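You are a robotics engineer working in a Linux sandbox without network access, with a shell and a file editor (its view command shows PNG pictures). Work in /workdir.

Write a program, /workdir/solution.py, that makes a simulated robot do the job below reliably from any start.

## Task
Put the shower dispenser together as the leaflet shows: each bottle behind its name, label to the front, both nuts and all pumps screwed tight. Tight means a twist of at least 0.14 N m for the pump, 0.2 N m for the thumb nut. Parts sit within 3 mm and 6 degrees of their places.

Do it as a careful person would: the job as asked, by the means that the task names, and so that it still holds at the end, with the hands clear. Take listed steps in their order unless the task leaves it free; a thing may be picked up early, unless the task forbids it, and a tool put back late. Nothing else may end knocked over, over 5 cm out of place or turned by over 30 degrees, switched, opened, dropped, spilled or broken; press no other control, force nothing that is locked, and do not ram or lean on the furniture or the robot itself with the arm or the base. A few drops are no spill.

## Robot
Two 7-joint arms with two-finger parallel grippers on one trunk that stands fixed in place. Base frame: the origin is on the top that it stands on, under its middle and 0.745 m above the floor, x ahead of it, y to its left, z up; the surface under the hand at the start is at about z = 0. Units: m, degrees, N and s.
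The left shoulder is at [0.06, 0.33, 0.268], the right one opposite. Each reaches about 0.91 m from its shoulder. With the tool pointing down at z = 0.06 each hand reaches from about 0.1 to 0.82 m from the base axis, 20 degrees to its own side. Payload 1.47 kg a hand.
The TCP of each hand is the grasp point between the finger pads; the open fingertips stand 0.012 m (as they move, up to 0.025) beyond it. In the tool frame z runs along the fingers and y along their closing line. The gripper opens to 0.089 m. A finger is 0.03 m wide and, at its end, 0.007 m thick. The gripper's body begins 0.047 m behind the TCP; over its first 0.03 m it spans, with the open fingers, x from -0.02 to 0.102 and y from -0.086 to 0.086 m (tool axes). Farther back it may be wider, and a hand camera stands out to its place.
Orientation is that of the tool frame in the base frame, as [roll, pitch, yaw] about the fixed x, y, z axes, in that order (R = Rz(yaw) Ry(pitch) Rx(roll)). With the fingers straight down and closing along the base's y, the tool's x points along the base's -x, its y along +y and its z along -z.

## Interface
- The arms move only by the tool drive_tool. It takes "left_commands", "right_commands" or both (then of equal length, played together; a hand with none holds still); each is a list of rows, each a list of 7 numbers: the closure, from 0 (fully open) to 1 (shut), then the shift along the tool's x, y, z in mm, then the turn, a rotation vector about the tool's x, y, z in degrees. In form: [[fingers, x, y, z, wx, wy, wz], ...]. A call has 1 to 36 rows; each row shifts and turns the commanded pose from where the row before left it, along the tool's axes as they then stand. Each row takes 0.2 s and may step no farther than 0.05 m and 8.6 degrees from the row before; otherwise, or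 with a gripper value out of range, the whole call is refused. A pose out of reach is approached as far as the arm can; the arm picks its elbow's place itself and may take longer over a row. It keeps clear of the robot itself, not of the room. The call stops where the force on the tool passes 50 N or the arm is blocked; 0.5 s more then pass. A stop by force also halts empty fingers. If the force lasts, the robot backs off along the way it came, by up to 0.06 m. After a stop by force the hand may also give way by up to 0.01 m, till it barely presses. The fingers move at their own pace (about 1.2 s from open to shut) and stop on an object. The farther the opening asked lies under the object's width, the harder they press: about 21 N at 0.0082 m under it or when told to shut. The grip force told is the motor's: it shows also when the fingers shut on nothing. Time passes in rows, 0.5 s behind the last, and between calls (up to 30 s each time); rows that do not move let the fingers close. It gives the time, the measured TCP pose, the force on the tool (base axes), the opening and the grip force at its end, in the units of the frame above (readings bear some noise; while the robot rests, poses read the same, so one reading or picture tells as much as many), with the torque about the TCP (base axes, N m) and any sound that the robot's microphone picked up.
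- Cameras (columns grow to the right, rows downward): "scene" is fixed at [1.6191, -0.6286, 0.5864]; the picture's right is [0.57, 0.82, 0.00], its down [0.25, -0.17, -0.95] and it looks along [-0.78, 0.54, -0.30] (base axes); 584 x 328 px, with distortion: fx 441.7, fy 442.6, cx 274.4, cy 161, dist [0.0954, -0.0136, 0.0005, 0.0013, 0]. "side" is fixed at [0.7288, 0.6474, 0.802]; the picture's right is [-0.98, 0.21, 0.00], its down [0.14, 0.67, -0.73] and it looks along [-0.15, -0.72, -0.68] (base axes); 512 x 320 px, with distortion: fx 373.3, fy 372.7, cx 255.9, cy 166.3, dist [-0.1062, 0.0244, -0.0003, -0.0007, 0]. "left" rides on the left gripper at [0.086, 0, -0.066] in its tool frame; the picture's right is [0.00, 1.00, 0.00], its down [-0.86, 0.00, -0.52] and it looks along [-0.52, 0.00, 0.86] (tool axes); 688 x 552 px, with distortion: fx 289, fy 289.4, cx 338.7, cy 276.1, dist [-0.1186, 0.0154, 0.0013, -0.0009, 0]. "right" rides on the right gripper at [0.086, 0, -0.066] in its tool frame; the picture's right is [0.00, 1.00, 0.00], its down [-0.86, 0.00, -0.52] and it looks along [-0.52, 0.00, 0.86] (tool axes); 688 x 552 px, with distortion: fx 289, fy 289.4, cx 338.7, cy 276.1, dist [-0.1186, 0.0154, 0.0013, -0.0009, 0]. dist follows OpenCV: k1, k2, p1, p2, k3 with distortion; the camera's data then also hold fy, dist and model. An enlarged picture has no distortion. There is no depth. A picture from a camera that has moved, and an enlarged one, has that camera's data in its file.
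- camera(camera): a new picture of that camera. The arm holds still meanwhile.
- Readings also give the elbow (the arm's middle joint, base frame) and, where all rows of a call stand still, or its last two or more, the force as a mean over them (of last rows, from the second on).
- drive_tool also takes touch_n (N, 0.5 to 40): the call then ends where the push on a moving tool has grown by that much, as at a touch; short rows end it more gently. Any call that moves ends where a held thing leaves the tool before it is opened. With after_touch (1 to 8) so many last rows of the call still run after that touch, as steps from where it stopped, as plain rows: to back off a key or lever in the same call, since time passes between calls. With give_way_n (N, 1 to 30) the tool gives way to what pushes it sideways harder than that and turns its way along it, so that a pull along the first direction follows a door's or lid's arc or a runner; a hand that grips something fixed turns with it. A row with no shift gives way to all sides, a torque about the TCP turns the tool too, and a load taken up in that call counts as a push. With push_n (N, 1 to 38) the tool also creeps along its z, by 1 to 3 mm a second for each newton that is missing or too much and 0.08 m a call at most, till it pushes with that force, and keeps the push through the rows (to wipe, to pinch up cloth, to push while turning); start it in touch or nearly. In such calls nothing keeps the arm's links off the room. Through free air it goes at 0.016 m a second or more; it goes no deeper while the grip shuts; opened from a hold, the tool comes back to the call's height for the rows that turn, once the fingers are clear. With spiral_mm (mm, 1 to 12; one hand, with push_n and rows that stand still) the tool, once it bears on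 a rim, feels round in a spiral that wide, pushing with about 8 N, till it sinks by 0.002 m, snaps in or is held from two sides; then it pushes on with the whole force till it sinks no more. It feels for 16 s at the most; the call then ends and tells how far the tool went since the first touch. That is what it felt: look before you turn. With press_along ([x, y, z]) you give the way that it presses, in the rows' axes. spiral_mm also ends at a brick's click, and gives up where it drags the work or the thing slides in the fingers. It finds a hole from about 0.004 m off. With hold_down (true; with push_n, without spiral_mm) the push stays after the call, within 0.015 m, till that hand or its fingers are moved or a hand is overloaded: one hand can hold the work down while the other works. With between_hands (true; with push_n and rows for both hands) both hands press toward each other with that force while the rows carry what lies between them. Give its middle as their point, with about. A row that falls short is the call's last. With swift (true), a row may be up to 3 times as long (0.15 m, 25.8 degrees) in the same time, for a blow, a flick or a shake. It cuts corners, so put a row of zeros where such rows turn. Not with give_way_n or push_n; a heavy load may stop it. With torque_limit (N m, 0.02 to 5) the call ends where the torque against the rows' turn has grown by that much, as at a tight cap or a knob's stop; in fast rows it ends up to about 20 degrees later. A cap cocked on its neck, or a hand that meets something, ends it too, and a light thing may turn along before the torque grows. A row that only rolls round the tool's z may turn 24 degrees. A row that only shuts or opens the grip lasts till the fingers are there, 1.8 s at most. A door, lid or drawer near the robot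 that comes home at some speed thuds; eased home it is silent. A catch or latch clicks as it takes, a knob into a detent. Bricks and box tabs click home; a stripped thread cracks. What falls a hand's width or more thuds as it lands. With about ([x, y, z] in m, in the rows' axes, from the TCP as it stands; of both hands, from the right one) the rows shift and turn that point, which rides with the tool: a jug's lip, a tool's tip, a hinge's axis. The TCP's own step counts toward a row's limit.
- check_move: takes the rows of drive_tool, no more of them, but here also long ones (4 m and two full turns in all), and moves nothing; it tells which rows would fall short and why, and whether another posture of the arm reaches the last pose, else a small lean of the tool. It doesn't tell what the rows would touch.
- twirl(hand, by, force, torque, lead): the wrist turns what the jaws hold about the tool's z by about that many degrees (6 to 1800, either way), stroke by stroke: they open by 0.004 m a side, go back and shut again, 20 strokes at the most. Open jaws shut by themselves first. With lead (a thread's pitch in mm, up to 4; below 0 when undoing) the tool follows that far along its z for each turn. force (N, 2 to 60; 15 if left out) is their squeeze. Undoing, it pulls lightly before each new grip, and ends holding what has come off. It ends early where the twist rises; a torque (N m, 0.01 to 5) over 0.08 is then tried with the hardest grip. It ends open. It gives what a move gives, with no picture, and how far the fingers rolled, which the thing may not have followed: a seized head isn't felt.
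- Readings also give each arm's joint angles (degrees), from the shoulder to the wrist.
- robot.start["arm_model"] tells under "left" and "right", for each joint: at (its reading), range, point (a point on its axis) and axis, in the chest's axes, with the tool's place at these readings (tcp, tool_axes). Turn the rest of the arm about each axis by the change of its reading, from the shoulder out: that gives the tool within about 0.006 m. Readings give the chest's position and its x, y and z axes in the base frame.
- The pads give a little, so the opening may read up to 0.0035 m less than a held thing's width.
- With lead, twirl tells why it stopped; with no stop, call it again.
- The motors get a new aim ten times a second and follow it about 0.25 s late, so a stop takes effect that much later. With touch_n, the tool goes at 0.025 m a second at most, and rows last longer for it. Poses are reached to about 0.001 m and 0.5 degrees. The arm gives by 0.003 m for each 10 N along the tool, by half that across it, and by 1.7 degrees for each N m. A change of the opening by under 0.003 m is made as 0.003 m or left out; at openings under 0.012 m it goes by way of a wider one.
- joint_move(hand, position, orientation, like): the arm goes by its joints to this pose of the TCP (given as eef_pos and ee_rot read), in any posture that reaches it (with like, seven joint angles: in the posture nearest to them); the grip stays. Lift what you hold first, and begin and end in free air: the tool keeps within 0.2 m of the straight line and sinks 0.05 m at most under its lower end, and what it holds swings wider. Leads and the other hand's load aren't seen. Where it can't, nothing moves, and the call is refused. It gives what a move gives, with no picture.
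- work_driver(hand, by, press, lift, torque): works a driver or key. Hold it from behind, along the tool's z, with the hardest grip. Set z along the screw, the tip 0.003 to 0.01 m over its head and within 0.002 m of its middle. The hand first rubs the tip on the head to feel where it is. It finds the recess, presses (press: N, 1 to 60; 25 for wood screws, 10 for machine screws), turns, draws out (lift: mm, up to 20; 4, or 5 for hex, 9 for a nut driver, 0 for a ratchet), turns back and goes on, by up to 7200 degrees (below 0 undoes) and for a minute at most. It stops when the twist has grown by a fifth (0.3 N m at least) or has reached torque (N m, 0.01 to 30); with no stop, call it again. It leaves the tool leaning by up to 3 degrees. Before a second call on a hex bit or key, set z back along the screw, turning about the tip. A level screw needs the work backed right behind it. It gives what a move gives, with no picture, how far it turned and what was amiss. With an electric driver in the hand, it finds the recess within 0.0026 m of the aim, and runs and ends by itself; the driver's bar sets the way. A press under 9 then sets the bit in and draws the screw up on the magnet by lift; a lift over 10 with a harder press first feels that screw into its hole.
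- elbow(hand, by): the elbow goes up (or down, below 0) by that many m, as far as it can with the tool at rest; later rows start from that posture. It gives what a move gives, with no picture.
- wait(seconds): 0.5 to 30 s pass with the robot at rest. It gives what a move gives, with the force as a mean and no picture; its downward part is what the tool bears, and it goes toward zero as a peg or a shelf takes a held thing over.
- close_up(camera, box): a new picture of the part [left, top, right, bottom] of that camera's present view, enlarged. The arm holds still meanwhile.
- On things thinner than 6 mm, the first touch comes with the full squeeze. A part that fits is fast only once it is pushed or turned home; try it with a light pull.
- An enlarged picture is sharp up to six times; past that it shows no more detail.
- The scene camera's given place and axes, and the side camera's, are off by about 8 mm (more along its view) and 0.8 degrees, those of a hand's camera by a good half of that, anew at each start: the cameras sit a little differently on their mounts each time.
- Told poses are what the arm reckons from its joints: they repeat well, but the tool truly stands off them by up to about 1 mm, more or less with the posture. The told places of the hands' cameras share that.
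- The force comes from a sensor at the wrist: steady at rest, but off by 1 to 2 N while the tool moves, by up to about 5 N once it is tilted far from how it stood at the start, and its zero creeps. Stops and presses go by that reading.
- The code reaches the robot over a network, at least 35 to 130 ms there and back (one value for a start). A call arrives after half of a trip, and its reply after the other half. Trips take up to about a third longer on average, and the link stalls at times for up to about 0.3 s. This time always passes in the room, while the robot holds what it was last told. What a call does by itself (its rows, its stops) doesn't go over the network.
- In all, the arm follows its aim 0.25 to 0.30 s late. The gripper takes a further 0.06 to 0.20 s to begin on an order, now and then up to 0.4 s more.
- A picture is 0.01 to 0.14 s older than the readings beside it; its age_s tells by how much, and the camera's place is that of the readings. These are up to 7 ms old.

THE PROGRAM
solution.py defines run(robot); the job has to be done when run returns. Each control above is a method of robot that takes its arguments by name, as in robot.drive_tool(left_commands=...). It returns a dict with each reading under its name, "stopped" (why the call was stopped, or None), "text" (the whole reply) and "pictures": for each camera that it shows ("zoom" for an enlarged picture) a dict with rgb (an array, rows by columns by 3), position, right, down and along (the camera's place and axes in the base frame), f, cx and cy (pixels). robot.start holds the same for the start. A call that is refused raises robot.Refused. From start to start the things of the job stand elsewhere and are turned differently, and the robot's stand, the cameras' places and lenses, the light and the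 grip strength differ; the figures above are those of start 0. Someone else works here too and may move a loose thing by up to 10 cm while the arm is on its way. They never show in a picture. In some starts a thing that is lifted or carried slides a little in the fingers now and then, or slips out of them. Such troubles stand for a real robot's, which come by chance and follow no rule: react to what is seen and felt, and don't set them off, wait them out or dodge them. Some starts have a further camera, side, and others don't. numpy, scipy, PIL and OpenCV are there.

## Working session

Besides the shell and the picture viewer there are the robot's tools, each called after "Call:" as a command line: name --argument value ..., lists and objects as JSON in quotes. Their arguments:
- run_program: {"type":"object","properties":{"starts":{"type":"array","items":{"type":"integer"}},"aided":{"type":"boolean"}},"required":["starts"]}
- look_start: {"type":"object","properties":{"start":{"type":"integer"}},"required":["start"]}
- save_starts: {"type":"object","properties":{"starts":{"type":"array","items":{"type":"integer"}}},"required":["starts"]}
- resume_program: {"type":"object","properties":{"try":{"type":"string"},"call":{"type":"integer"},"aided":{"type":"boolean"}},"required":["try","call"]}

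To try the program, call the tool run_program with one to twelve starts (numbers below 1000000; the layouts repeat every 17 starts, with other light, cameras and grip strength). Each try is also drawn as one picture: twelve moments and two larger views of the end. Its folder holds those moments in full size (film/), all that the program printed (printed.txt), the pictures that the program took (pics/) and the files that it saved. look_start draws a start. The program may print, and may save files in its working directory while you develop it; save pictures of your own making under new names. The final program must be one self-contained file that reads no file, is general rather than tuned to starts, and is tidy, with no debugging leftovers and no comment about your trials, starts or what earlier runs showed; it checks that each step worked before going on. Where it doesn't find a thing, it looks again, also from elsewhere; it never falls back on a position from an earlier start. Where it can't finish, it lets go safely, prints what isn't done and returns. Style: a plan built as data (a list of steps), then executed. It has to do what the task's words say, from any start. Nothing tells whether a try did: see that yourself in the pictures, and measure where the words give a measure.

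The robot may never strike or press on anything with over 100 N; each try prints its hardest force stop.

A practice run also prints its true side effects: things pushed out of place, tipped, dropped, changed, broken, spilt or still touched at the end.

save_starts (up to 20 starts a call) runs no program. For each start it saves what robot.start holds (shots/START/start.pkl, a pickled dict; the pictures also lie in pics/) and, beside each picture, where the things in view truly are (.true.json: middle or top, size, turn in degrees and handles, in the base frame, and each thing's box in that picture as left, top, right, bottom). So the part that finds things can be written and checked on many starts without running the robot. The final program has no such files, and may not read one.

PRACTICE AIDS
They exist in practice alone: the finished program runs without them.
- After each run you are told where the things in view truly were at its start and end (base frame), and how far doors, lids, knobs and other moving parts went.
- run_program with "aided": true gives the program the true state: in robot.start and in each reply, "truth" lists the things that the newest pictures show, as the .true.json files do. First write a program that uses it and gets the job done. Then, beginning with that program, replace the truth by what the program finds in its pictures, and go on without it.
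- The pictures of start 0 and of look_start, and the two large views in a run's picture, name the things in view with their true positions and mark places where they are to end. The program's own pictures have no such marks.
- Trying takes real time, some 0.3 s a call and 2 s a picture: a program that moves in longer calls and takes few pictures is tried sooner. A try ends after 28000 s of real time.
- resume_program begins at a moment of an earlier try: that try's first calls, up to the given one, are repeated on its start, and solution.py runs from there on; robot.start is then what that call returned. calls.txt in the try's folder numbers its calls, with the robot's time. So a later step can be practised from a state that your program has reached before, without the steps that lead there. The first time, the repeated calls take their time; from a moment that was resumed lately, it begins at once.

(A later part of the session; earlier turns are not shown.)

Call:
run_program --starts '[109,108,60,110,111,112,113,114]' --aided true

```text
start 109: the program ran to its end; ended at 822 s after 391 calls; force stops 0; side effects: none; picture: runs/046_start109/film.png
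truly, at the start (base frame, m): shampoo bottle middle [0.56, -0.238, 0.075], turned 96.0 degrees; shower gel bottle middle [0.47, -0.18, 0.075], turned 82.0 degrees; hand soap bottle middle [0.635, -0.255, 0.075], turned 107.0 degrees; locking bar middle [0.655, 0.02, 0.024], turned 90.0 degrees; pump middle [0.635, 0.297, 0.091], turned -180.0 degrees; pump middle [0.56, 0.297, 0.091], turned -180.0 degrees; pump middle [0.485, 0.297, 0.091], turned -180.0 degrees; thumb nut middle [0.65, 0.21, 0.017], turned 90.0 degrees; thumb nut middle [0.57, 0.21, 0.017], turned 90.0 degrees; shower dispenser leaflet middle [0.204, 0.009, 0.133], turned 92.0 degrees; dispenser holder middle [0.515, 0.02, 0.077], turned 90.0 degrees; beige work board middle [0.56, 0.02, 0.061], turned 90.0 degrees
truly, at the end (base frame, m): shampoo bottle middle [0.515, -0.05, 0.087], turned 88.0 degrees; shower gel bottle middle [0.515, 0.02, 0.087], turned 88.0 degrees; hand soap bottle middle [0.516, 0.09, 0.087], turned 88.0 degrees; locking bar middle [0.515, 0.02, 0.129], turned 90.0 degrees; pump middle [0.523, 0.09, 0.11], turned 93.0 degrees; pump middle [0.523, 0.02, 0.11], turned 92.0 degrees; pump middle [0.523, -0.05, 0.11], turned 92.0 degrees; thumb nut middle [0.515, -0.102, 0.14], turned 71.0 degrees; thumb nut middle [0.516, 0.142, 0.14], turned 114.0 degrees
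[391] The dispenser is put together.
[391] real time 1327 cpu 55 turned [2272, 2266, 719, 720, 717]

start 108: the program ran to its end; ended at 912 s after 407 calls; force stops 0; side effects: none; picture: runs/046_start108/film.png
truly, at the start (base frame, m): shampoo bottle middle [0.263, -0.175, 0.075], turned 51.0 degrees; shower gel bottle middle [0.221, -0.064, 0.075], turned 56.0 degrees; hand soap bottle middle [0.286, -0.28, 0.075], turned 49.0 degrees; locking bar middle [0.513, -0.06, 0.024], turned 45.0 degrees; pump middle [0.695, 0.15, 0.091], turned 135.0 degrees; pump middle [0.642, 0.203, 0.091], turned 135.0 degrees; pump middle [0.588, 0.256, 0.091], turned 135.0 degrees; thumb nut middle [0.644, 0.093, 0.017], turned 11.0 degrees; thumb nut middle [0.587, 0.134, 0.017], turned 45.0 degrees; shower dispenser leaflet middle [0.269, 0.297, 0.133], turned 67.0 degrees; dispenser holder middle [0.414, 0.039, 0.077], turned 45.0 degrees; beige work board middle [0.445, 0.007, 0.061], turned 45.0 degrees
truly, at the end (base frame, m): shampoo bottle middle [0.364, -0.01, 0.087], turned 43.0 degrees; shower gel bottle middle [0.414, 0.039, 0.087], turned 43.0 degrees; hand soap bottle middle [0.463, 0.089, 0.087], turned 43.0 degrees; locking bar middle [0.414, 0.04, 0.129], turned 45.0 degrees; pump middle [0.468, 0.084, 0.11], turned 45.0 degrees; pump middle [0.419, 0.034, 0.11], turned 46.0 degrees; pump middle [0.369, -0.015, 0.11], turned 45.0 degrees; thumb nut middle [0.5, 0.126, 0.14], turned 72.0 degrees; thumb nut middle [0.327, -0.047, 0.14], turned 88.0 degrees; shower dispenser leaflet middle [0.269, 0.297, 0.133], turned 67.0 degrees
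[407] The dispenser is put together.
[407] real time 1521 cpu 57 turned [2269, 2257, 716, 715, 718]

start 60: the program ran to its end; ended at 883 s after 405 calls; force stops 0; side effects: none; picture: runs/046_start60/film.png
truly, at the start (base frame, m): shampoo bottle middle [0.51, -0.238, 0.075], turned 96.0 degrees; shower gel bottle middle [0.42, -0.18, 0.075], turned 82.0 degrees; hand soap bottle middle [0.6, -0.296, 0.075], turned 94.0 degrees; locking bar middle [0.605, 0.02, 0.024], turned 90.0 degrees; pump middle [0.585, 0.297, 0.091], turned -180.0 degrees; pump middle [0.51, 0.297, 0.091], turned -180.0 degrees; pump middle [0.435, 0.297, 0.091], turned -180.0 degrees; thumb nut middle [0.6, 0.21, 0.017], turned 90.0 degrees; thumb nut middle [0.52, 0.21, 0.017], turned 90.0 degrees; shower dispenser leaflet middle [0.197, 0.035, 0.133], turned 94.0 degrees; dispenser holder middle [0.465, 0.02, 0.077], turned 90.0 degrees; beige work board middle [0.51, 0.02, 0.061], turned 90.0 degrees
truly, at the end (base frame, m): shampoo bottle middle [0.465, -0.05, 0.087], turned 88.0 degrees; shower gel bottle middle [0.465, 0.02, 0.087], turned 88.0 degrees; hand soap bottle middle [0.465, 0.09, 0.087], turned 88.0 degrees; locking bar middle [0.466, 0.019, 0.129], turned 90.0 degrees; pump middle [0.472, 0.09, 0.11], turned 92.0 degrees; pump middle [0.473, 0.02, 0.11], turned 91.0 degrees; pump middle [0.473, -0.05, 0.11], turned 92.0 degrees; thumb nut middle [0.465, -0.102, 0.14], turned -15.0 degrees; thumb nut middle [0.465, 0.142, 0.14], turned 108.0 degrees; shower dispenser leaflet middle [0.197, 0.035, 0.133], turned 94.0 degrees
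[405] The dispenser is put together.
[405] real time 1491 cpu 56 turned [2254, 2252, 717, 717, 717]

start 110: the program ran to its end; ended at 857 s after 397 calls; force stops 0; side effects: none; picture: runs/046_start110/film.png
truly, at the start (base frame, m): shampoo bottle middle [0.56, -0.288, 0.075], turned 96.0 degrees; shower gel bottle middle [0.47, -0.23, 0.075], turned 82.0 degrees; hand soap bottle middle [0.655, -0.363, 0.075], turned -168.0 degrees; locking bar middle [0.655, -0.03, 0.024], turned 90.0 degrees; pump middle [0.635, 0.247, 0.091], turned -180.0 degrees; pump middle [0.56, 0.247, 0.091], turned -180.0 degrees; pump middle [0.485, 0.247, 0.091], turned -180.0 degrees; thumb nut middle [0.65, 0.16, 0.017], turned 90.0 degrees; thumb nut middle [0.57, 0.16, 0.017], turned 90.0 degrees; shower dispenser leaflet middle [0.218, 0.013, 0.133], turned 94.0 degrees; dispenser holder middle [0.515, -0.03, 0.077], turned 90.0 degrees; beige work board middle [0.56, -0.03, 0.061], turned 90.0 degrees
truly, at the end (base frame, m): shampoo bottle middle [0.515, -0.1, 0.087], turned 88.0 degrees; shower gel bottle middle [0.515, -0.03, 0.087], turned 88.0 degrees; hand soap bottle middle [0.515, 0.04, 0.087], turned 88.0 degrees; locking bar middle [0.515, -0.029, 0.129], turned 90.0 degrees; pump middle [0.522, 0.04, 0.11], turned 91.0 degrees; pump middle [0.522, -0.03, 0.11], turned 91.0 degrees; pump middle [0.522, -0.1, 0.11], turned 91.0 degrees; thumb nut middle [0.515, -0.152, 0.14], turned -19.0 degrees; thumb nut middle [0.515, 0.092, 0.14], turned 140.0 degrees; shower dispenser leaflet middle [0.218, 0.013, 0.133], turned 94.0 degrees
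[397] The dispenser is put together.
[397] real time 1377 cpu 58 turned [2266, 2271, 720, 718, 718]

start 111: the program ran to its end; ended at 1011 s after 507 calls; force stops 0; side effects: none; picture: runs/046_start111/film.png
truly, at the start (base frame, m): shampoo bottle middle [0.51, -0.238, 0.075], turned 96.0 degrees; shower gel bottle middle [0.42, -0.18, 0.075], turned 82.0 degrees; hand soap bottle middle [0.6, -0.296, 0.075], turned 94.0 degrees; locking bar middle [0.605, 0.02, 0.024], turned 90.0 degrees; pump middle [0.585, 0.297, 0.091], turned -180.0 degrees; pump middle [0.51, 0.297, 0.091], turned -180.0 degrees; pump middle [0.435, 0.297, 0.091], turned -180.0 degrees; thumb nut middle [0.6, 0.21, 0.017], turned 90.0 degrees; thumb nut middle [0.52, 0.21, 0.017], turned 90.0 degrees; shower dispenser leaflet middle [0.197, 0.035, 0.133], turned 94.0 degrees; dispenser holder middle [0.465, 0.02, 0.077], turned 90.0 degrees; beige work board middle [0.51, 0.02, 0.061], turned 90.0 degrees
truly, at the end (base frame, m): shampoo bottle middle [0.465, -0.05, 0.087], turned 88.0 degrees; shower gel bottle middle [0.465, 0.02, 0.087], turned 88.0 degrees; hand soap bottle middle [0.465, 0.09, 0.087], turned 88.0 degrees; locking bar middle [0.466, 0.02, 0.129], turned 90.0 degrees; pump middle [0.472, 0.09, 0.11], turned 91.0 degrees; pump middle [0.472, 0.021, 0.11], turned 92.0 degrees; pump middle [0.472, -0.05, 0.11], turned 90.0 degrees; thumb nut middle [0.465, -0.102, 0.14], turned 69.0 degrees; thumb nut middle [0.465, 0.142, 0.14], turned 177.0 degrees; shower dispenser leaflet middle [0.213, 0.021, 0.133], turned 91.0 degrees
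[76] stand the hand soap bottle behind its name: the right hand did not arrive (stopped in row 4 (right hand): the held thing left the tool; the commanded pose is now the measured one)
[190] set thumb nut 2 on its thread: the fingers did not close on the thumb nut 2
[507] The dispenser is put together.
[507] real time 1529 cpu 100 turned [2254, 2259, 719, 718, 718]

start 112: the program ran to its end; ended at 830 s after 414 calls; force stops 0; side effects: none; picture: runs/046_start112/film.png
truly, at the start (base frame, m): shampoo bottle middle [0.517, -0.303, 0.075], turned -30.0 degrees; shower gel bottle middle [0.42, -0.23, 0.075], turned 82.0 degrees; hand soap bottle middle [0.614, -0.325, 0.075], turned -132.0 degrees; locking bar middle [0.605, -0.03, 0.024], turned 90.0 degrees; pump middle [0.585, 0.247, 0.091], turned -180.0 degrees; pump middle [0.51, 0.247, 0.091], turned -180.0 degrees; pump middle [0.435, 0.247, 0.091], turned -180.0 degrees; thumb nut middle [0.597, 0.179, 0.017], turned 99.0 degrees; thumb nut middle [0.538, 0.163, 0.017], turned 162.0 degrees; dispenser holder middle [0.465, -0.03, 0.077], turned 90.0 degrees; shower dispenser leaflet middle [0.193, 0.028, 0.133], turned 82.0 degrees; beige work board middle [0.51, -0.03, 0.061], turned 90.0 degrees
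truly, at the end (base frame, m): shampoo bottle middle [0.465, -0.1, 0.087], turned 88.0 degrees; shower gel bottle middle [0.465, -0.03, 0.087], turned 88.0 degrees; hand soap bottle middle [0.465, 0.04, 0.087], turned 88.0 degrees; locking bar middle [0.465, -0.031, 0.129], turned 90.0 degrees; pump middle [0.472, 0.039, 0.11], turned 86.0 degrees; pump middle [0.472, -0.03, 0.11], turned 91.0 degrees; pump middle [0.472, -0.1, 0.11], turned 92.0 degrees; thumb nut middle [0.465, 0.092, 0.14], turned 112.0 degrees; thumb nut middle [0.465, -0.152, 0.14], turned -99.0 degrees; shower dispenser leaflet middle [0.193, 0.028, 0.133], turned 82.0 degrees
[395] look the work over: not seen in place: shower gel bottle
[404] look the work over: not seen in place: shower gel bottle
[414] The dispenser is put together.
[414] real time 1320 cpu 60 turned [2268, 2282, 718, 718, 735]

start 113: the program ran to its end; ended at 909 s after 449 calls; force stops 0; side effects: none; picture: runs/046_start113/film.png
truly, at the start (base frame, m): shampoo bottle middle [0.542, -0.249, 0.075], turned 98.0 degrees; shower gel bottle middle [0.47, -0.18, 0.075], turned 82.0 degrees; hand soap bottle middle [0.666, -0.307, 0.075], turned 111.0 degrees; locking bar middle [0.655, 0.02, 0.024], turned 90.0 degrees; pump middle [0.635, 0.297, 0.091], turned -180.0 degrees; pump middle [0.56, 0.297, 0.091], turned -180.0 degrees; pump middle [0.485, 0.297, 0.091], turned -180.0 degrees; thumb nut middle [0.65, 0.21, 0.017], turned 90.0 degrees; thumb nut middle [0.57, 0.21, 0.017], turned 90.0 degrees; shower dispenser leaflet middle [0.259, 0.072, 0.133], turned 99.0 degrees; dispenser holder middle [0.515, 0.02, 0.077], turned 90.0 degrees; beige work board middle [0.56, 0.02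, 0.061], turned 90.0 degrees
truly, at the end (base frame, m): shampoo bottle middle [0.515, -0.05, 0.087], turned 88.0 degrees; shower gel bottle middle [0.515, 0.02, 0.087], turned 88.0 degrees; hand soap bottle middle [0.515, 0.09, 0.087], turned 88.0 degrees; locking bar middle [0.515, 0.02, 0.129], turned 90.0 degrees; pump middle [0.523, 0.09, 0.11], turned 90.0 degrees; pump middle [0.523, 0.02, 0.11], turned 91.0 degrees; pump middle [0.523, -0.05, 0.11], turned 92.0 degrees; thumb nut middle [0.515, -0.102, 0.14], turned 58.0 degrees; thumb nut middle [0.515, 0.142, 0.14], turned 110.0 degrees; shower dispenser leaflet middle [0.259, 0.072, 0.133], turned 99.0 degrees
[106] set thumb nut 1 on its thread: the fingers did not close on the thumb nut 1
[449] The dispenser is put together.
[449] real time 1392 cpu 79 turned [2238, 2251, 719, 719, 718]

start 114: the program ran to its end; ended at 971 s after 498 calls; force stops 0; side effects: none; picture: runs/046_start114/film.png
truly, at the start (base frame, m): shampoo bottle middle [0.281, -0.181, 0.075], turned 78.0 degrees; shower gel bottle middle [0.243, -0.052, 0.075], turned 43.0 degrees; hand soap bottle middle [0.286, -0.28, 0.075], turned 49.0 degrees; locking bar middle [0.513, -0.06, 0.024], turned 45.0 degrees; pump middle [0.695, 0.15, 0.091], turned 135.0 degrees; pump middle [0.642, 0.203, 0.091], turned 135.0 degrees; pump middle [0.588, 0.256, 0.091], turned 135.0 degrees; thumb nut middle [0.643, 0.078, 0.017], turned 45.0 degrees; thumb nut middle [0.587, 0.134, 0.017], turned 45.0 degrees; shower dispenser leaflet middle [0.305, 0.327, 0.133], turned 42.0 degrees; dispenser holder middle [0.414, 0.039, 0.077], turned 45.0 degrees; beige work board middle [0.445, 0.007, 0.061],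 turned 45.0 degrees
truly, at the end (base frame, m): shampoo bottle middle [0.365, -0.01, 0.087], turned 43.0 degrees; shower gel bottle middle [0.414, 0.039, 0.087], turned 43.0 degrees; hand soap bottle middle [0.464, 0.088, 0.087], turned 43.0 degrees; locking bar middle [0.415, 0.038, 0.129], turned 45.0 degrees; pump middle [0.469, 0.083, 0.11], turned 46.0 degrees; pump middle [0.419, 0.034, 0.11], turned 47.0 degrees; pump middle [0.37, -0.015, 0.11], turned 47.0 degrees; thumb nut middle [0.5, 0.125, 0.14], turned 125.0 degrees; thumb nut middle [0.328, -0.047, 0.14], turned 83.0 degrees; shower dispenser leaflet middle [0.305, 0.327, 0.133], turned 42.0 degrees
[408] look the work over: not seen in place: shower gel bottle, hand soap bottle
[416] look the work over: not seen in place: shower gel bottle, hand soap bottle
[424] look the work over: not seen in place: shower gel bottle, hand soap bottle
[432] look the work over: not seen in place: shower gel bottle, hand soap bottle
[440] look the work over: not seen in place: shower gel bottle, hand soap bottle
[448] look the work over: not seen in place: shower gel bottle, hand soap bottle
[456] look the work over: not seen in place: shower gel bottle, hand soap bottle
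[464] look the work over: not seen in place: shower gel bottle, hand soap bottle
[472] look the work over: not seen in place: shower gel bottle, hand soap bottle
[480] look the work over: not seen in place: shower gel bottle, hand soap bottle
[488] look the work over: not seen in place: hand soap bottle
[496] look the work over: not seen in place: hand soap bottle
[498] Not done: look the work over; clear the hands
[498] real time 1513 cpu 87 turned [2269, 2257, 715, 717, 716]
```

```bash
cd /workdir && cat src/f_hands.py
```

```text
# ---------------------------------------------------------------- picking up and setting down

@dataclass(frozen=True)
class Handle:
    """How a kind of part is gripped, and the heights over its seat that matter when it is set down."""
    width: float
    play: float
    lowest: float
    lowest_aslant: float
    lined_up: float
    first_touch: float
    slack: float
    spiral_mm: float


HANDLES = {
    "bottle": Handle(2 * NECK_RADIUS, 0.026, 0.1065, 0.107, 0.050, 0.032, 0.006, 3),
    "bar": Handle(2 * BAR_HALF[0], 0.012, -0.004, 0, 0.045, 0.032, 0.008, 2),
    "nut": Handle(2 * NUT_RADIUS, 0.017, 0.003, 0.001, 0.030, 0.013, 0.0035, 3),
    "pump": Handle(2 * COLLAR_RADIUS, 0.016, 0.0035, -0.003, 0.125, 0.012, 0.003, 4),
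}
ALL_ROUND = tuple(range(-180, 180, 15))
GRIP_YAWS = {"bottle": ALL_ROUND, "bar": (-90, 90), "nut": ALL_ROUND, "pump": (0, 180)}
LEANS = (0, 10, -10, 20, -20, 30, -30)

# Further places by which a lying part can be shifted, each with the width there.
SPARE_GRIPS = {
    "bottle": [((0, 0, z), 2 * BOTTLE_HALF) for z in (0.025, 0.055, 0.085)],
    "pump": [((0, 0, z), TUBE_RADIUS + BARREL_RADIUS) for z in np.arange(-0.08, -0.015, 0.01)],
}
PARKING = {"left": np.array([0.28, 0.30, 0.42]), "right": np.array([0.30, -0.42, 0.40])}
LOOKING_HEIGHT = 0.32
EASY = 5

# Where the hand passes, as steps back along the fingers and up from its grip.
WAY_IN = ((0, 0), (0.02, 0), (0.05, 0), (0.075, 0), (0.075, 0.05))
PICK_PATH = (*WAY_IN, (0, 0.03), (0, 0.06), (0, 0.1))
SHIFT_PATH = (*WAY_IN, (0.025, 0.03), (0.025, 0.06))
PLACE_PATH = ((0, 0), (0, 0.03), (0.06, 0))


def hold_of(kind, yaw, lean=0.0, aslant=False):
    """The tool's pose in the frame of the part that it holds."""
    handle, angle = HANDLES[kind], np.radians(lean)
    height = (handle.lowest_aslant if aslant else handle.lowest) + 0.008 * np.cos(angle) + 0.015 * abs(np.sin(angle))
    return tool_pose((0, 0, height), yaw, (0, lean, 0)) @ pose((0, 0, 0.008 - fingertip_reach(handle.width)))


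def holds_of(part, shifting):
    """Ways to hold a part as it rests: how awkward each is, the hold, and the width between the fingers."""
    kind, width = part.kind, HANDLES[part.kind].width
    if not fallen(part):
        for yaw, lean in product(GRIP_YAWS[kind], LEANS):
            yield abs(lean) / 7 + (yaw / 50) ** 2 * (kind == "bottle"), hold_of(kind, yaw, lean), width
    elif overturned(part):
        for yaw, lean in product(ALL_ROUND, LEANS if shifting else (60,)):
            yield 0, upside_down(NUT_HEIGHT) @ hold_of(kind, yaw, lean, aslant=True), width
    else:
        for roll, slant, side in product((0, 20, -20), (30, 45, 60, 75, 90), (0, 1)):
            hold = hold_of(kind, bearing(part.frame[2]) + roll + 180 * side, slant * (2 * side - 1), aslant=True)
            yield abs(roll) / 12 + (kind == "nut" and slant == 45), hold, width
    if shifting:
        yield from {"nut": pinches, "bar": bar_holds}.get(kind, spare_holds)(part)


def spare_holds(part):
    """Holds that are good only for shifting a lying bottle or pump out of a tight place."""
    kind, into, lengthwise = part.kind, inverse(part.frame), part.frame[:3, 2]
    if abs(lengthwise[2]) < (0.65 if kind == "pump" else 0.4):
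        rolls = (0,) if kind == "bottle" else (0, 8, -8, 16, -16)
        for (point, width), turn, lean, roll in product(SPARE_GRIPS[kind], (0, 180), range(-35, 36, 5), rolls):
            tool = tool_pose(apply(part.frame, point), bearing(lengthwise) + turn, (roll, lean, 0))
            if kind == "pump" and np.abs(apply(inverse(into @ tool), ring(COLLAR_RADIUS, 0))[:, 0]).min() < 0.019:
                continue
            awkward = 1 + 15 * norm(np.subtract(point, HEARTS[kind])) + abs(roll) / 12 + abs(lean) / 40
            yield awkward, into @ backed(tool, fingertip_reach(width) - 0.006), width


def bar_holds(bar):
    """Holds for shifting the bar: across an end, or by the strip beside a hole, with a fingertip's corner in that hole."""
    ends = product((0,), (-0.115, 0.115), range(-35, 36, 10), (2 * BAR_HALF[0],))
    strips = product((-0.0175, 0.0175), POCKET_YS, (-45, -35, -27, 27, 35, 45), (0.009,))
    for (x, y, lean, width), yaw, roll in product([*ends, *strips], GRIP_YAWS["bar"], range(-15, 16, 3)):
        corner = (0.0125 * np.sign(lean * abs(x)), 0, -fingertip_reach(width) - 0.001)
        hold = tool_pose((x, y, 0), yaw, (roll, 0, 0)) @ pose(turn=(0, lean, 0)) @ pose(corner)
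        hold = off_the_floor(bar, off_the_floor(bar, hold, width), width + HANDLES["bar"].play)
        bite = BAR_THICK - apply(hold, fingertips(width))[::2, 2].reshape(3, 2).min(axis=0).max()
        if bite > 0.003:
            yield 4 + 20 * abs(y) + abs(lean) / 40 - 700 * min(bite, 0.005), hold, width


def pinches(nut):
    """Holds for shifting a nut. The leading corners of the pads reach close to a wall, and a little way under a shelf."""
    body = apply(nut.frame, np.vstack(SHAPES["nut"].pieces))
    for turn, lean, aside in product(ALL_ROUND, (-40, -32, -24, -12, -1, 1, 12, 24, 32), (0, 0.007, 0.013, 0.018)):
        tool = tool_pose(heart(nut), bearing(nut.frame[:3, 2]) + turn, (0, lean, 0))
        across = apply(inverse(tool), body)[:, 1]
        width, askew = np.ptp(across), abs(np.sin(np.radians(2 * turn))) * (not nut_on_end(nut))
        tool = tool @ pose((-np.sign(lean) * aside - 0.006 * np.tan(np.radians(lean)), across.min() + width / 2, 0))
        awkward = 1 + 3 * askew + abs(lean) / 40 + (aside / 0.006) ** 2
        yield awkward, inverse(nut.frame) @ backed(tool, fingertip_reach(width) - 0.006), round(width, 3)


def off_the_floor(part, hold, width):
    """The hold, raised as far as the fingertips need to clear what the part lies on."""
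    floor = max(underside(part.kind, part.frame), 0)
    if not fallen(part):
        floor = min(floor, BOARD_TOP)
    tips = apply(part.frame @ hold, fingertips(width))
    return inverse(part.frame) @ raised(part.frame @ hold, max(0, floor + 0.001 - tips[:, 2].min()))


@cache
def hand_above_tips(opening):
    points = hand_points(opening)
    return points[points[:, 2] < fingertip_reach(opening) - 0.012]


def backed(tool, distance):
    return tool @ pose((0, 0, -distance))


@dataclass
class Grasp:
    part: Part
    arm: Arm
    hold: np.ndarray
    width: float
    goal: np.ndarray
    cost: float
    origin: np.ndarray = None

    @property
    def place(self):
        return self.goal @ self.hold

    @property
    def firm(self):
        return max(self.width - 0.005, 0.001) < self.arm.opening < self.width + 0.005

    @property
    def opening(self):
        return self.width + HANDLES[self.part.kind].play


class Hands:
    """The two arms; one works while the other is parked."""

    def __init__(self, link, bench):
        self.bench = bench
        self.arms = [Arm(link, "right"), Arm(link, "left")]
        self.grasp, self.failed_picks = None, []
        # The obstacles' boxes are oversize; as a last resort a hand that feels its way may cut into them this far.
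        self.leeway = 0.0

    def use(self, arm):
        for other in self.arms:
            if other is not arm:
                self.park(other)

    def park(self, arm):
        spot = PARKING[arm.name]
        if norm(arm.position - spot) > 0.02:
            self.travel(arm, tool_pose(spot, arm.azimuth(spot)))

    def nearest(self, spot):
        """The arm that reaches this spot at ease, by preference the one already at work."""
        return max(self.arms, key=lambda arm: min(arm.spare_reach(tool_pose(spot, 0)), 0.05)
                   + 0.2 * min(arm.side * spot[1], -0.05) - 0.01 * norm(arm.position - spot))

    def own_body(self, arm, parked=False):
        """Rough boxes round the trunk and the other hand."""
        other = next(other for other in self.arms if other is not arm)
        tool = tool_pose(PARKING[other.name], other.azimuth(PARKING[other.name])) if parked else other.tool
        return [Box(np.eye(4), (-0.1, -0.05, 0), (0.125, 0.05, 0.6)), Box(tool, (-0.07, -0.1, -0.5), (0.12, 0.1, 0.03))]

    def obstacles(self, arm, without=None, parked=False):
        return self.bench.obstacles(without) + self.own_body(arm, parked)

    def travel(self, arm, target):
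        """Rise enough to clear everything, cross over and come down. Far or sharply turning moves
        go by the joints, which keeps the elbow up; with a load, only the turning ones do."""
        points, load = hand_points(max(arm.opening, FULL_OPENING * (1 - arm.closure))), self.grasp
        if load:
            points = np.vstack([points, apply(inverse(load.hold), outline(load.part.kind))])
        things, body = self.bench.obstacles(load and load.part), self.own_body(arm)
        start, best = arm.aim, (-np.inf, 0, [])
        by_joints = max(leant(start), leant(target)) > 35 and norm(turn_of(inverse(start) @ target)) > 20
        by_joints |= not load and (arm.strayed or norm((target - start)[:2, 3]) > 0.15)
        lowest = min(start[2, 3], target[2, 3], 0.36)
        if by_joints:
            lowest = 0.36 if load and load.part.kind != "nut" else LOOKING_HEIGHT
        for height in np.arange(lowest, 0.40, 0.015):
            first, last = (arm.within_reach(raised(tool, max(0, height - tool[2, 3]))) for tool in (start, target))
            legs = [first, *arm.detour(first, last), last]
            passing = [apply(tool, points) for tool in arm.sweep(legs[1:], first) or [last]]
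            room, elbow_room = (min(clearance(cloud, boxes, 0.015) for cloud in passing) for boxes in (things, body))
            # The arm keeps clear of the robot by itself, so that counts for less.
            if room + elbow_room / 10 > best[0] + 0.001:
                best = (room + elbow_room / 10, room, legs)
            if min(room, elbow_room) > 0.014:
                break
        _, room, legs = best
        if room < 0:
            raise Setback(f"the {arm.name} hand finds no free way")
        pace = {"speed": 0.15} if load else {"speed": 0.3, "brisk": True}
        if not by_joints:
            arm.move(*legs, *[target] * bool(load), **pace)
        else:
            try:
                arm.move(legs[0], **pace)
            except Setback:
                if load or arm.position[2] < 0.28:
                    raise
            if load:
                arm.swing(arm.within_reach(tool_pose(legs[-1][:3, 3], tool_yaw(legs[-1]))))
            arm.swing(legs[-1])
        if not arm.stands_at(target):
            arm.move(target, speed=0.15 if load else 0.2)

    def look_around(self, centre, arm=None, back=0.07, stagger=0.0, zoom=1):
        """Views of a spot from four sides, from above everything. Stands that are staggered
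        to the left and right tell a turn of the lens from a turn of what it sees."""
        spot = np.r_[centre[:2], LOOKING_HEIGHT]
        arm, views = arm or self.nearest(spot), []
        for turn in np.array([-135, -45, 45, 135]) * (-1 if arm.wrist_turn(arm.aim) > 0 else 1):
            stand = apply(upright(spot, arm.azimuth(spot) + turn), (back, 0, 0))
            stand[1] += stagger if turn % 180 < 90 else -stagger
            views += self.look_from([(arm, arm.within_reach(tool_pose(stand, arm.azimuth(stand) + turn)))], centre, zoom)
        return views

    def look_from(self, stands, at, zoom):
        """The view, as a list, from the first of these arms and poses that is free and in reach."""
        for arm, tool in stands:
            points = apply(tool, hand_points(FULL_OPENING))
            if arm.reaches(tool) and clearance(points, self.obstacles(arm, parked=True)) > 0.012:
                self.use(arm)
                arm.set_opening(FULL_OPENING)
                with suppress(Refusal):
                    self.travel(arm, tool)
                    return [arm.look(at, zoom)]
        return []

    def look_at_front(self, frame, eye, leans, zoom=1):
        """The view, as a list, of a frame's origin from a place in front of it."""
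        eye = apply(frame, eye)
        arms = sorted(self.arms, key=lambda arm: -arm.side * frame[1, 3])
        return self.look_from([(arm, tool_pose(eye, heading(frame) + turn, (0, lean, 0)) @ pose(-CAMERA))
                               for lean, turn, arm in product(leans, (0, 35, -35), arms)], frame[:3, 3], zoom)

    def look_under(self, centre, zoom=1):
        """Views of a spot from low down on either side of the rack."""
        sides = [upright(centre, heading(self.bench.rack.frame) + turn) for turn in (-160, 160, 20, -20)]
        return [view for side in sides for view in self.look_at_front(side, (0.28, 0, 0.255), (0, -20), zoom)]

    def nearness_to_leaflet(self, arm, tool):
        """A long reach lowers the upper arm toward its top edge; an outward one swings the shoulder's housing at it."""
        room = self.bench.leaflet_ridge.distance(arm.upper_arm_axis(tool)).min()
        return 120 * max(0, 0.08 - room) + max(0, arm.side * bearing(arm.wrist(tool)) - 25) / 10

    def options(self, part, goals, shifting_holds):
        """Each grasp that has both the part and one of the goals in reach."""
        lying, righting = fallen(part), fallen(part) and not shifting_holds
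        turns = range(0, 360, 30) if righting else (0, 180) if part.kind == "bar" else (0,)
        for (awkward, hold, width), arm in product(shifting_holds or holds_of(part, shifting=False), self.arms):
            hold, setting = off_the_floor(part, hold, width), np.eye(4)
            pick = part.frame @ hold
            if leant(pick) > 66 or not (arm.reaches(pick) and arm.reaches(raised(pick, 0.15))):
                continue
            if righting and overturned(part):
                # One hold cannot turn a nut right over, so it is first laid on its side.
                setting = resting("nut", tool_pose((0, 0, 0), 0, (0, -30, 0)) @ inverse(hold))
            awkward += 4 * max(0, -arm.side * pick[1, 3]) + 3 * sum(
                other is arm and np.abs(failed - pick).max() < 0.3 for other, failed in self.failed_picks)
            for (rank, goal), turn in product(enumerate(goals), turns):
                if part.kind == "nut" and not lying and not shifting_holds:
                    goal = upright(goal[:3, 3], arm.azimuth(goal[:3, 3]) - tool_yaw(hold))
                grasp = Grasp(part, arm, hold, width, goal @ pose(turn=(0, 0, turn)) @ setting, awkward + 0.1 * rank)
                place = grasp.place
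                if leant(place) < 66 and arm.reaches(place) and arm.reaches(raised(place, 0.13)):
                    spare = min(map(arm.spare_reach, (pick, raised(pick, 0.15), place, raised(place, 0.13))))
                    grasp.cost += 60 * max(0, (0.06 if righting else 0.02) - spare)
                    grasp.cost += abs(wrap(tool_yaw(place) - tool_yaw(pick))) / 180
                    for tool in (pick, place):
                        grasp.cost += (arm.wrist_turn(tool) / 170) ** 2 + lying * (leant(tool) / 50) ** 2
                        grasp.cost += self.nearness_to_leaflet(arm, tool)
                    yield grasp

    def best_grasp(self, part, goals, shifting_holds=(), limit=np.inf):
        """The least awkward grasp that leaves hand and arm room where the part is and where it goes, or None."""
        boxes = {arm: self.obstacles(arm, part, parked=True) for arm in self.arms}
        best, rooms = None, {}

        def room_along(grasp, tool, path):
            arm, key = grasp.arm, (grasp.arm, tool.tobytes())
            if key not in rooms:
                rooms[key] = clearance(arm.forearm_points(tool), boxes[arm], 0.012) if fallen(part) else 0.012
                for back, up in path:
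                    if rooms[key] > 0.002:
                        points = apply(raised(backed(tool, back), up), hand_above_tips(grasp.opening))
                        leeway = self.leeway * (back < 0.06 and path is not PLACE_PATH)
                        rooms[key] = min(rooms[key], clearance(points, boxes[arm], rooms[key]) + leeway)
            return rooms[key]

        for grasp in sorted(self.options(part, goals, shifting_holds), key=lambda grasp: grasp.cost):
            if grasp.cost >= limit:
                break
            pick = part.frame @ grasp.hold
            room = room_along(grasp, pick, SHIFT_PATH if shifting_holds else PICK_PATH)
            if room > 0.002:
                room = min(room, room_along(grasp, grasp.place, PLACE_PATH))
                stubbed = clearance(apply(pick, fingertips(grasp.opening)), boxes[grasp.arm]) < -0.001
                grasp.cost += (0.012 - room) * 400 + 12 * stubbed
            if room > 0.002 and grasp.cost < limit:
                best, limit = grasp, grasp.cost
        return best

    def shifting_grasp(self, part, limit):
        """A grasp that shifts the part to where its next move is less awkward than the limit, or toward there."""
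        def usable(way):
            hold = way[1]
            return self.best_grasp(part, [backed(part.frame @ hold, 0.025) @ inverse(hold)], [way])

        holds = list(islice(filter(usable, sorted(holds_of(part, shifting=True), key=lambda way: way[0])), 100))
        if not holds:
            return None
        rests, places, better = part.frame, self.bench.resting_places(part), []
        for frame in places:
            part.frame = frame
            trial = self.best_grasp(part, self.bench.next_places(part)[:2], limit=limit)
            better += [(trial.cost, frame)] if trial else []
            if sum(cost < EASY - 1 for cost, _ in better) == 8:
                break
        part.frame = rests
        if not better:
            return None
        goals = [frame for _, frame in sorted(better, key=lambda place: place[0])[:12]]

        def way_left(frame):
            return norm((frame - goals[0])[:2, 3])

        places.sort(key=way_left)
        halfway = [frame for frame in places if way_left(frame) < way_left(rests) - 0.08]
        for choice in (goals, halfway, places if limit == np.inf else []):
            grasp = self.best_grasp(part, choice[::len(choice) // 60 + 1], holds)
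            if grasp:
                return grasp
        return None

    def take(self, grasp):
        """Pick the part up from where it is seen to be just before."""
        part, arm, expected = grasp.part, grasp.arm, grasp.part.frame
        self.failed_picks.append((arm, part.frame @ grasp.hold))
        self.use(arm)
        arm.set_opening(grasp.opening)
        self.travel(arm, backed(part.frame @ grasp.hold, 0.075))
        match = self.bench.recheck(part, [arm.look()])
        if norm(part.frame[:3, 3] - expected[:3, 3]) > 0.008 or match < (0.62 if part.last_seen is None else 0.35):
            self.bench.lose(part)
            raise Setback(f"the {part.name} is not where it was seen")
        pick = part.frame @ grasp.hold
        arm.move(backed(pick, 0.07))
        unloaded = arm.read("contact_force")[2]
        if arm.approach(pick, touch=5) and norm(arm.position - pick[:3, 3]) > 0.005:
            self.bench.lose(part)
            raise Setback(f"the fingers met something on the way to the {part.name}")
        arm.grip()
        if not grasp.firm:
            self.bench.lose(part)
            raise Setback(f"the fingers did not close on the {part.name}")
        across = apply(inverse(arm.tool), heart(part))[1]
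        grasp.origin, grasp.hold = part.frame, inverse(part.frame) @ arm.tool @ pose((0, across, 0))
        if part.kind in THREADS and not fallen(part) and part.frame[2, 3] > BOARD_TOP + POST_TOP:
            self.free_from_thread(grasp, unloaded)
        self.grasp = grasp
        self.bench.fitted.discard(part)

    def free_from_thread(self, grasp, unloaded):
        """A part that has caught on its thread comes off only when it is turned back to the start and then pulled."""
        arm, axis = grasp.arm, pose(grasp.part.frame[:3, 3])
        arm.drive(arm.rows_through([axis @ pose(turn=(0, 0, 24)) @ inverse(axis) @ arm.aim], 0.02, 15), torque_limit=0.1)
        arm.drive(arm.rows_through([raised(arm.aim, 0.01)], 0.002, 15) + [np.zeros(6)] * 3)
        if arm.read("contact_force")[2] < unloaded - 2:
            arm.move(raised(arm.aim, -0.01), speed=0.02)
            self.bench.lose(grasp.part)
            raise Setback(f"{grasp.part.name} does not come off its thread")

    def keep_hold(self):
        """Make sure that the load is still in the fingers, and note where it is."""
        grasp = self.grasp
        grasp.part.frame = grasp.arm.tool @ inverse(grasp.hold)
        if not grasp.firm:
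            raise Setback(f"the {grasp.part.name} slipped out of the fingers")

    def draw_out(self):
        """Draw the load sideways from under whatever would be in the way of lifting the hand or the load."""
        grasp, arm = self.grasp, self.grasp.arm
        boxes, heights = self.bench.obstacles(grasp.part), np.arange(0, 0.15, 0.015)
        hand = np.vstack([apply(raised(arm.aim, height), hand_above_tips(grasp.width)) for height in heights])
        load = np.vstack([apply(raised(grasp.part.frame, height), outline(grasp.part.kind)) for height in heights[2:]])
        shifts = np.vstack([np.zeros(3), *[ring(radius, 0.002, 12) for radius in (0.01, 0.02, 0.03, 0.04)]])
        for swept, shift in product((np.vstack([hand, load]), hand), shifts):
            if clearance(swept + shift, boxes) > 0.002:
                arm.approach(pose(shift) @ arm.aim, touch=5)
                return
        if arm.approach(raised(arm.aim, 0.12), touch=8):
            raise Setback(f"the {grasp.part.name} cannot be lifted from where it lies")

    def carry(self):
        """Lift the load clear and bring it over its goal."""
        grasp = self.grasp
        arm, kind = grasp.arm, grasp.part.kind
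        standing_pump = kind == "pump" and not fallen(grasp.part)
        if fallen(grasp.part) or kind == "nut":
            self.draw_out()
        arm.move(raised(arm.aim, TUBE_LENGTH + 0.015 if standing_pump else 0.03), speed=0.08)
        self.keep_hold()
        self.travel(arm, raised(grasp.place, HANDLES[kind].lined_up))

    def look_at_load(self):
        """See how the load now sits in the fingers; returns the view."""
        grasp = self.grasp
        self.keep_hold()
        view = grasp.arm.look()
        self.bench.in_fingers(grasp.part, view, grasp.arm.tool)
        grasp.hold = inverse(grasp.part.frame) @ grasp.arm.tool
        return view

    def thread_tube(self, height):
        """Feel a pump's tube into the opening under it, then let the collar down to this height over its seat."""
        grasp, arm = self.grasp, self.grasp.arm
        for aside in ((0, 0), (0.006, 0), (-0.006, 0), (0, 0.006), (0, -0.006), (0.012, 0), (-0.012, 0)):
            place = pose(upright((0, 0, 0), tool_yaw(grasp.place))[:3, :2] @ aside) @ grasp.place
            arm.move(raised(place, TUBE_LENGTH + 0.014), speed=0.08)
            touched = (arm.approach(raised(place, TUBE_LENGTH - 0.008), touch=2)
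                       or arm.approach(raised(grasp.place, height), touch=5))
            self.keep_hold()
            if not touched:
                return
            arm.move(raised(arm.aim, 0.008))
        raise Setback(f"the tube of {grasp.part.name} does not go in")

    def lower(self, feel=True):
        """Set the load down by touch; tells whether it reached its goal."""
        grasp, arm = self.grasp, self.grasp.arm
        handle = HANDLES[grasp.part.kind]
        arm.move(raised(grasp.place, handle.first_touch), speed=0.08)
        arm.approach(raised(grasp.place, -0.004), touch=3, speed=0.015)
        self.keep_hold()
        if feel and arm.position[2] - grasp.place[2, 3] > handle.slack:
            downward = arm.aim[:3, :3].T @ -UP
            arm.drive([np.zeros(6)] * 3, push_n=4, spiral_mm=handle.spiral_mm, press_along=downward.tolist())
            self.keep_hold()
        return arm.position[2] - grasp.place[2, 3] < handle.slack

    def push_with_tube(self):
        """Bring the held pump to its goal, push its tube gently ahead from there, and draw it back."""
        grasp, arm = self.grasp, self.grasp.arm
        self.carry()
        self.look_at_load()
        arm.approach(grasp.place, touch=3)
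        start = arm.aim
        arm.approach(push_from(grasp.goal) @ start, touch=4, speed=0.015)
        arm.move(start, speed=0.05)
        self.keep_hold()

    def release(self):
        grasp, arm = self.grasp, self.grasp.arm
        grasp.part.frame, self.grasp, self.failed_picks, self.leeway = grasp.goal, None, [], 0.0
        arm.grip(grasp.width + 0.012)
        arm.move(backed(arm.aim, 0.06))

    def set_aside(self, goal):
        """Bring the load to a plain standing place and leave it there."""
        grasp = self.grasp
        grasp.goal = goal
        self.carry()
        self.look_at_load()
        if grasp.part.kind == "pump" and tilt(goal) < 25:
            self.thread_tube(0.016)
        self.lower(feel=False)
        self.release()
        self.bench.lose(grasp.part)

    def let_go(self):
        """After a setback: put a load back, open the fingers and draw back."""
        grasp = self.grasp
        if grasp and grasp.firm:
            try:
                self.set_aside(grasp.origin if tilt(grasp.origin) < 25 else grasp.goal)
            except Setback:
                if self.grasp and grasp.firm:
                    grasp.arm.approach(raised(grasp.arm.aim, -grasp.arm.position[2]), touch=3)
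        if self.grasp:
            self.bench.lose(grasp.part, grasp.arm.tool @ inverse(grasp.hold))
            self.grasp = None
        for arm in self.arms:
            if arm.closure > 0.9:
                arm.grip(arm.opening + 0.014)
            if arm.position[2] < 0.25:
                arm.drive(arm.rows_through([arm.within_reach(backed(arm.aim, 0.06))], 0.08, 30))
```

```bash
cd /workdir && cat src/g_job.py
```

```text
# ---------------------------------------------------------------- the job

STROKE = 270


class Job:
    def __init__(self, robot):
        self.link = Link(robot)
        self.bench = Bench()
        self.hands = Hands(self.link, self.bench)
        self.views = [View(robot.start["pictures"][arm.name], arm) for arm in self.hands.arms
                      if arm.name in robot.start["pictures"]]
        self.overviews = cycle([(0.45, 0.0), (0.45, -0.25), (0.45, 0.25)])

    def find_holder(self):
        """Find the holder, and let both cameras learn their true places from it."""
        bench = self.bench
        views, self.views = self.views or self.hands.look_around(next(self.overviews)), []
        for view in views:
            view.lens.board = Lens().board * np.percentile(view.rgb[view.clear > 0], 65) / 125
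            view.renew()
        bench.holder.frame = bench.spot_holder(views)
        if bench.holder.frame is None:
            raise Setback("the holder is not in sight")
        views = []
        for arm in self.hands.arms:
            centre = bench.holder.frame[:3, 3] + (0, 0.07 * arm.side, 0)
            views += self.hands.look_around(centre, arm, back=0.02, stagger=0.06)
        if not bench.calibrate(views):
            raise Setback("the holder and its name plates are not seen clearly")
        self.views = views

    def find_parts(self):
        bench = self.bench
        for part in bench.parts.values():
            part.frame = None
        for names, side in ((PUMPS, 1), (BOTTLES, -1)):
            group = [bench.parts[name] for name in names]
            spots = [part.frame[:3, 3] for part in group if bench.find(part, self.views)]
            views = self.hands.look_around(np.mean(spots or [apply(bench.holder.frame, (0, 0.25 * side, 0))], axis=0))
            self.views += views
            bench.align(self.views)
            for part in group:
                part.frame = None
            for part in group:
                bench.find(part, views)
        for part in bench.parts.values():
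            if part.frame is None and not bench.find(part, self.views):
                self.search(part)
            elif part.kind == "bottle":
                self.find_label(part, self.views)
        bench.settle(self.views)

    def find_label(self, bottle, views):
        """Look at the faces of a standing bottle that are in doubt, until it is clear which one bears the label."""
        for _ in range(4):
            if self.bench.turn_to_label(bottle, views):
                return
            views = views + self.hands.look_at_front(bottle.frame, (0.11, 0, 0.27), (0, 20, 35))
        raise Setback(f"the label of the {bottle.name} is not to be found")

    def search(self, part):
        """Look for a part round where it was last, then over the whole board; returns the wide views that show it."""
        bench, hands = self.bench, self.hands
        if part.frame is not None:
            bench.lose(part)
        hints, looks = [], [(hands.look_around, apply(bench.holder.frame, (0.05, y, 0))) for y in (0, -0.25, 0.25)]
        if part.kind == "nut" and bench.rack.frame is not None:
            looks.insert(0, (hands.look_under, bench.rack.frame[:3, 3]))
        if part.last_seen is not None:
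            hints = [part.last_seen, bench.goal(part)]
            looks.insert(0, (hands.look_around, part.last_seen[:3, 3]))
        for look, centre in looks:
            views = look(centre)
            if not bench.find(part, views, hints, any_rest=True):
                continue
            zoom = ZOOMS[part.kind]
            if zoom > 1 or norm((heart(part) - centre)[:2]) > 0.06:
                closer = (hands.look_under(heart(part), zoom) if bench.under_rack(part)
                          else hands.look_around(heart(part), back=0.1, zoom=zoom))
                if not bench.find(part, closer, [part.frame], any_rest=True, sure=0.95):
                    continue
                views += closer if zoom == 1 else []
            if part.kind == "bottle" and not fallen(part):
                try:
                    self.find_label(part, views)
                except Setback:
                    bench.lose(part)
                    raise
            return views
        raise Setback(f"the {part.name} is not to be found")

    def push_out(self, nut):
        """Borrow the nearest pump, and push a nut that no finger reaches out from under the rack with its tube."""
        bench, hands = self.bench, self.hands
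        pump = min((bench.parts[name] for name in PUMPS), key=lambda pump: norm(pump.home[:3, 3] - heart(nut)))
        if pump.frame is None:
            self.search(pump)
        grasp = hands.best_grasp(pump, bench.pushing_places(pump, nut))
        if not grasp:
            raise Setback(f"no hand can bring a tube under the rack to {nut.name}")
        hands.take(grasp)
        hands.push_with_tube()
        hands.set_aside(pump.home)
        self.search(pump)

    def grasp_for_goal(self, part):
        """A grasp that takes the part to its goal. If it is hemmed in or has fallen, it is first shifted or stood up."""
        bench, hands = self.bench, self.hands
        for _ in range(7):
            grasp = hands.best_grasp(part, bench.next_places(part))
            awkward = not grasp or (grasp.cost > EASY and (fallen(part) or len(hands.failed_picks) > 1))
            shift = awkward and hands.shifting_grasp(part, grasp.cost - 2 if grasp else np.inf)
            if grasp and not shift and not fallen(part):
                return grasp
            grasp = shift or grasp
            if grasp:
                hands.take(grasp)
                hands.set_aside(grasp.goal)
            else:
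                hands.leeway = min(hands.leeway + 0.003, 0.006)
                if not bench.under_rack(part):
                    break
                self.push_out(part)
            self.search(part)
        bench.lose(part)
        raise Setback(f"no hand can get the {part.name} to its place")

    def fit_part(self, name):
        """Bring a part to its place: a bottle into its pocket, the bar, a nut or a pump onto its thread."""
        bench, hands, part = self.bench, self.hands, self.bench.parts[name]
        if bench.holder_in_doubt:
            bench.regain_holder(hands.look_around(bench.holder.frame[:3, 3]))
        if part.frame is None:
            for other in bench.disturbed(part, self.search(part)):
                self.search(other)
        if not bench.in_place(part):
            grasp, part.screwed = self.grasp_for_goal(part), 0.0
            hands.take(grasp)
            hands.carry()
            self.seat(grasp)
            hands.release()
            self.check(part, grasp.arm, bench.in_place)
        bench.fitted.add(part)

    def seat(self, grasp):
        """Line the load up with its place, by sight, and set it down there."""
        bench, hands, part = self.bench, self.hands, grasp.part
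        turn = pose(turn=(0, 0, heading(inverse(bench.goal(part)) @ grasp.goal)))
        for _ in range(3):
            bench.follow_holder([hands.look_at_load()])
            grasp.goal = bench.goal(part) @ turn
            if part.kind == "pump":
                if grasp.arm.position[2] - grasp.place[2, 3] > TUBE_LENGTH:
                    hands.thread_tube(0.04)
                bench.follow_neck(part, hands.look_at_load())
                grasp.goal = bench.goal(part)
            if hands.lower():
                return
            grasp.arm.move(raised(grasp.arm.aim, 0.025), speed=0.08)
        raise Setback(f"the {part.name} does not go down on its seat")

    def check(self, part, arm, as_it_should):
        """Look at a part from just above it and, if that leaves a doubt, from all sides."""
        bench, view = self.bench, arm.look()
        bench.follow_holder([view])
        spread = (0.003, 0.003, 0.002, 0, 0, 0 if part.kind == "nut" else 3)
        if bench.recheck(part, [view], spread) < 0.5 or not as_it_should(part):
            self.search(part)
        if not as_it_should(part):
            raise Setback(f"the {part.name} does not sit as it should")

    def screw(self, name):
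        """Turn a nut or a pump down its thread, stroke by stroke, and tighten it."""
        part = self.bench.parts[name]
        self.fit_part(name)
        thread, arm = THREADS[part.kind], self.hands.nearest(part.frame[:3, 3])
        self.hover(arm, part)
        if self.bench.recheck(part, [arm.look()], (0.002, 0.002, 0.0003, 0, 0, 3 * (part.kind == "pump"))) < 0.4:
            self.search(part)
            self.fit_part(name)
            self.hover(arm, part)
        snug = False
        while part.screwed < thread.travel + 400:
            room = self.grip_for_stroke(arm, part)
            if not snug:
                fast = int(np.clip(thread.travel - 60 - part.screwed, 0, room) // 18)
                snug = self.twist(arm, part, [18] * fast + [4] * int((room - 18 * fast) // 4), torque_limit=0.12)
            elif self.tighten(arm, part):
                break
            else:
                snug = False
        else:
            raise Setback(f"{name} does not come tight")
        arm.grip(HANDLES[part.kind].width + 0.012)
        arm.move(raised(arm.aim, 0.06))
        self.check(part, arm, self.bench.screwed_down)
        self.bench.fitted.add(part)

    def hover(self, arm, part):
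        self.hands.use(arm)
        arm.set_opening(HANDLES[part.kind].width + 0.012)
        self.hands.travel(arm, raised(self.stroke_start(arm, part)[0], 0.055))

    def stroke_start(self, arm, part):
        """The grip on a threaded part that has the wrist far back and spares a nozzle, and its yaw."""
        yaw = arm.azimuth(part.frame[:3, 3]) + STROKE / 2
        if part.kind == "pump":
            yaw = min(yaw, heading(part.frame) + 15 + 180 * np.floor((yaw + 15 - heading(part.frame)) / 180))
        return upright(part.frame[:3, 3], 0) @ hold_of(part.kind, yaw), yaw

    def grip_for_stroke(self, arm, part):
        """Take a fresh grip on a threaded part; gives the turn that the wrist then has room for."""
        width, (tool, yaw) = HANDLES[part.kind].width, self.stroke_start(arm, part)
        hovering = arm.position[2] - tool[2, 3] > 0.02
        if not hovering:
            arm.grip(width + 0.012)
        if part.kind == "nut" and not hovering:
            arm.move(tool, brisk=True)
        else:
            arm.move(raised(arm.aim, 0 if hovering else 0.042), raised(tool, 0.042), brisk=True)
            if arm.approach(tool, touch=5):
                raise Setback(f"the fingers met something beside {part.name}")
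        arm.grip()
        if abs(arm.opening - width) > 0.005:
            self.bench.lose(part)
            raise Setback(f"the fingers did not close on {part.name}")
        return yaw - arm.azimuth(part.frame[:3, 3]) + STROKE / 2

    def twist(self, arm, part, steps, **options):
        """Turn the gripped part clockwise, following its thread down; tells whether the twist stopped that."""
        thread, yaw = THREADS[part.kind], arm.yaw
        left = max(0, thread.travel - part.screwed)
        sinking = np.diff(np.minimum(np.cumsum([0, *steps]), left)) / 360 * thread.pitch
        stopped = arm.drive([np.array([0, 0, down, 0, 0, step]) for down, step in zip(sinking, steps)], **options)
        turn = yaw - arm.yaw
        part.frame = part.frame @ pose((0, 0, -min(turn, left) / 360 * thread.pitch), (0, 0, -turn))
        part.screwed += turn
        return stopped is not None

    def tighten(self, arm, part):
        """Turn slowly until the full twist is felt, and tell whether it was. The wrist swings back a little
        where it stops, so it then pulls on; the fingers slip before that can do harm."""
        thread, idle = THREADS[part.kind], arm.read("moment")[2]
        if not self.twist(arm, part, [1.5] * 36, torque_limit=thread.twist):
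            return False
        for pull in (thread.last_pull, 6, 6, 6):
            self.twist(arm, part, [3] * (pull // 3))
            if arm.read("moment")[2] - idle > thread.twist + 0.045:
                break
        return True

    def inspect(self):
        """Look the finished work over from all sides."""
        bench = self.bench
        views = self.hands.look_around(bench.holder.frame[:3, 3], back=0.04)
        bench.follow_holder(views)
        matches = fit(views, dict.fromkeys(bench.parts.values(), (0.003, 0.003, 0.002, 0, 0, 3)), bench.known)
        amiss = [part.name for part, match in matches.items()
                 if match < 0.35 or not (bench.screwed_down if part.kind in THREADS else bench.in_place)(part)]
        if amiss:
            raise Setback("not seen in place: " + ", ".join(amiss))

    def clear_hands(self):
        for arm in self.hands.arms:
            self.hands.park(arm)


PLAN = [("find the holder", Job.find_holder), ("find the parts", Job.find_parts)]
PLAN += [(f"stand the {name} behind its name", Job.fit_part, name) for name in BOTTLES]
PLAN += [("lay the locking bar over the necks", Job.fit_part, "locking bar")]
PLAN += [step for name in NUTS + PUMPS
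         for step in ((f"set {name} on its thread", Job.fit_part, name), (f"screw {name} tight", Job.screw, name))]
PLAN += [("look the work over", Job.inspect), ("clear the hands", Job.clear_hands)]
ATTEMPTS = 12

# A fit that has no edges or no views to go by ends in a ValueError.
TROUBLES = (Setback, ValueError)


def carry_out(job, title, action, *arguments):
    """Try a step until it works; tells whether it did."""
    for _ in range(ATTEMPTS):
        try:
            action(job, *arguments)
            return True
        except TROUBLES as trouble:
            print(f"{title}: {trouble}")
        with suppress(*TROUBLES):
            job.hands.let_go()
    return False


def run(robot):
    job = Job(robot)
    for number, step in enumerate(PLAN):
        if not carry_out(job, *step):
            with suppress(*TROUBLES):
                job.clear_hands()
            print("Not done:", "; ".join(step[0] for step in PLAN[number:]))
            return
    print("The dispenser is put together.")
```

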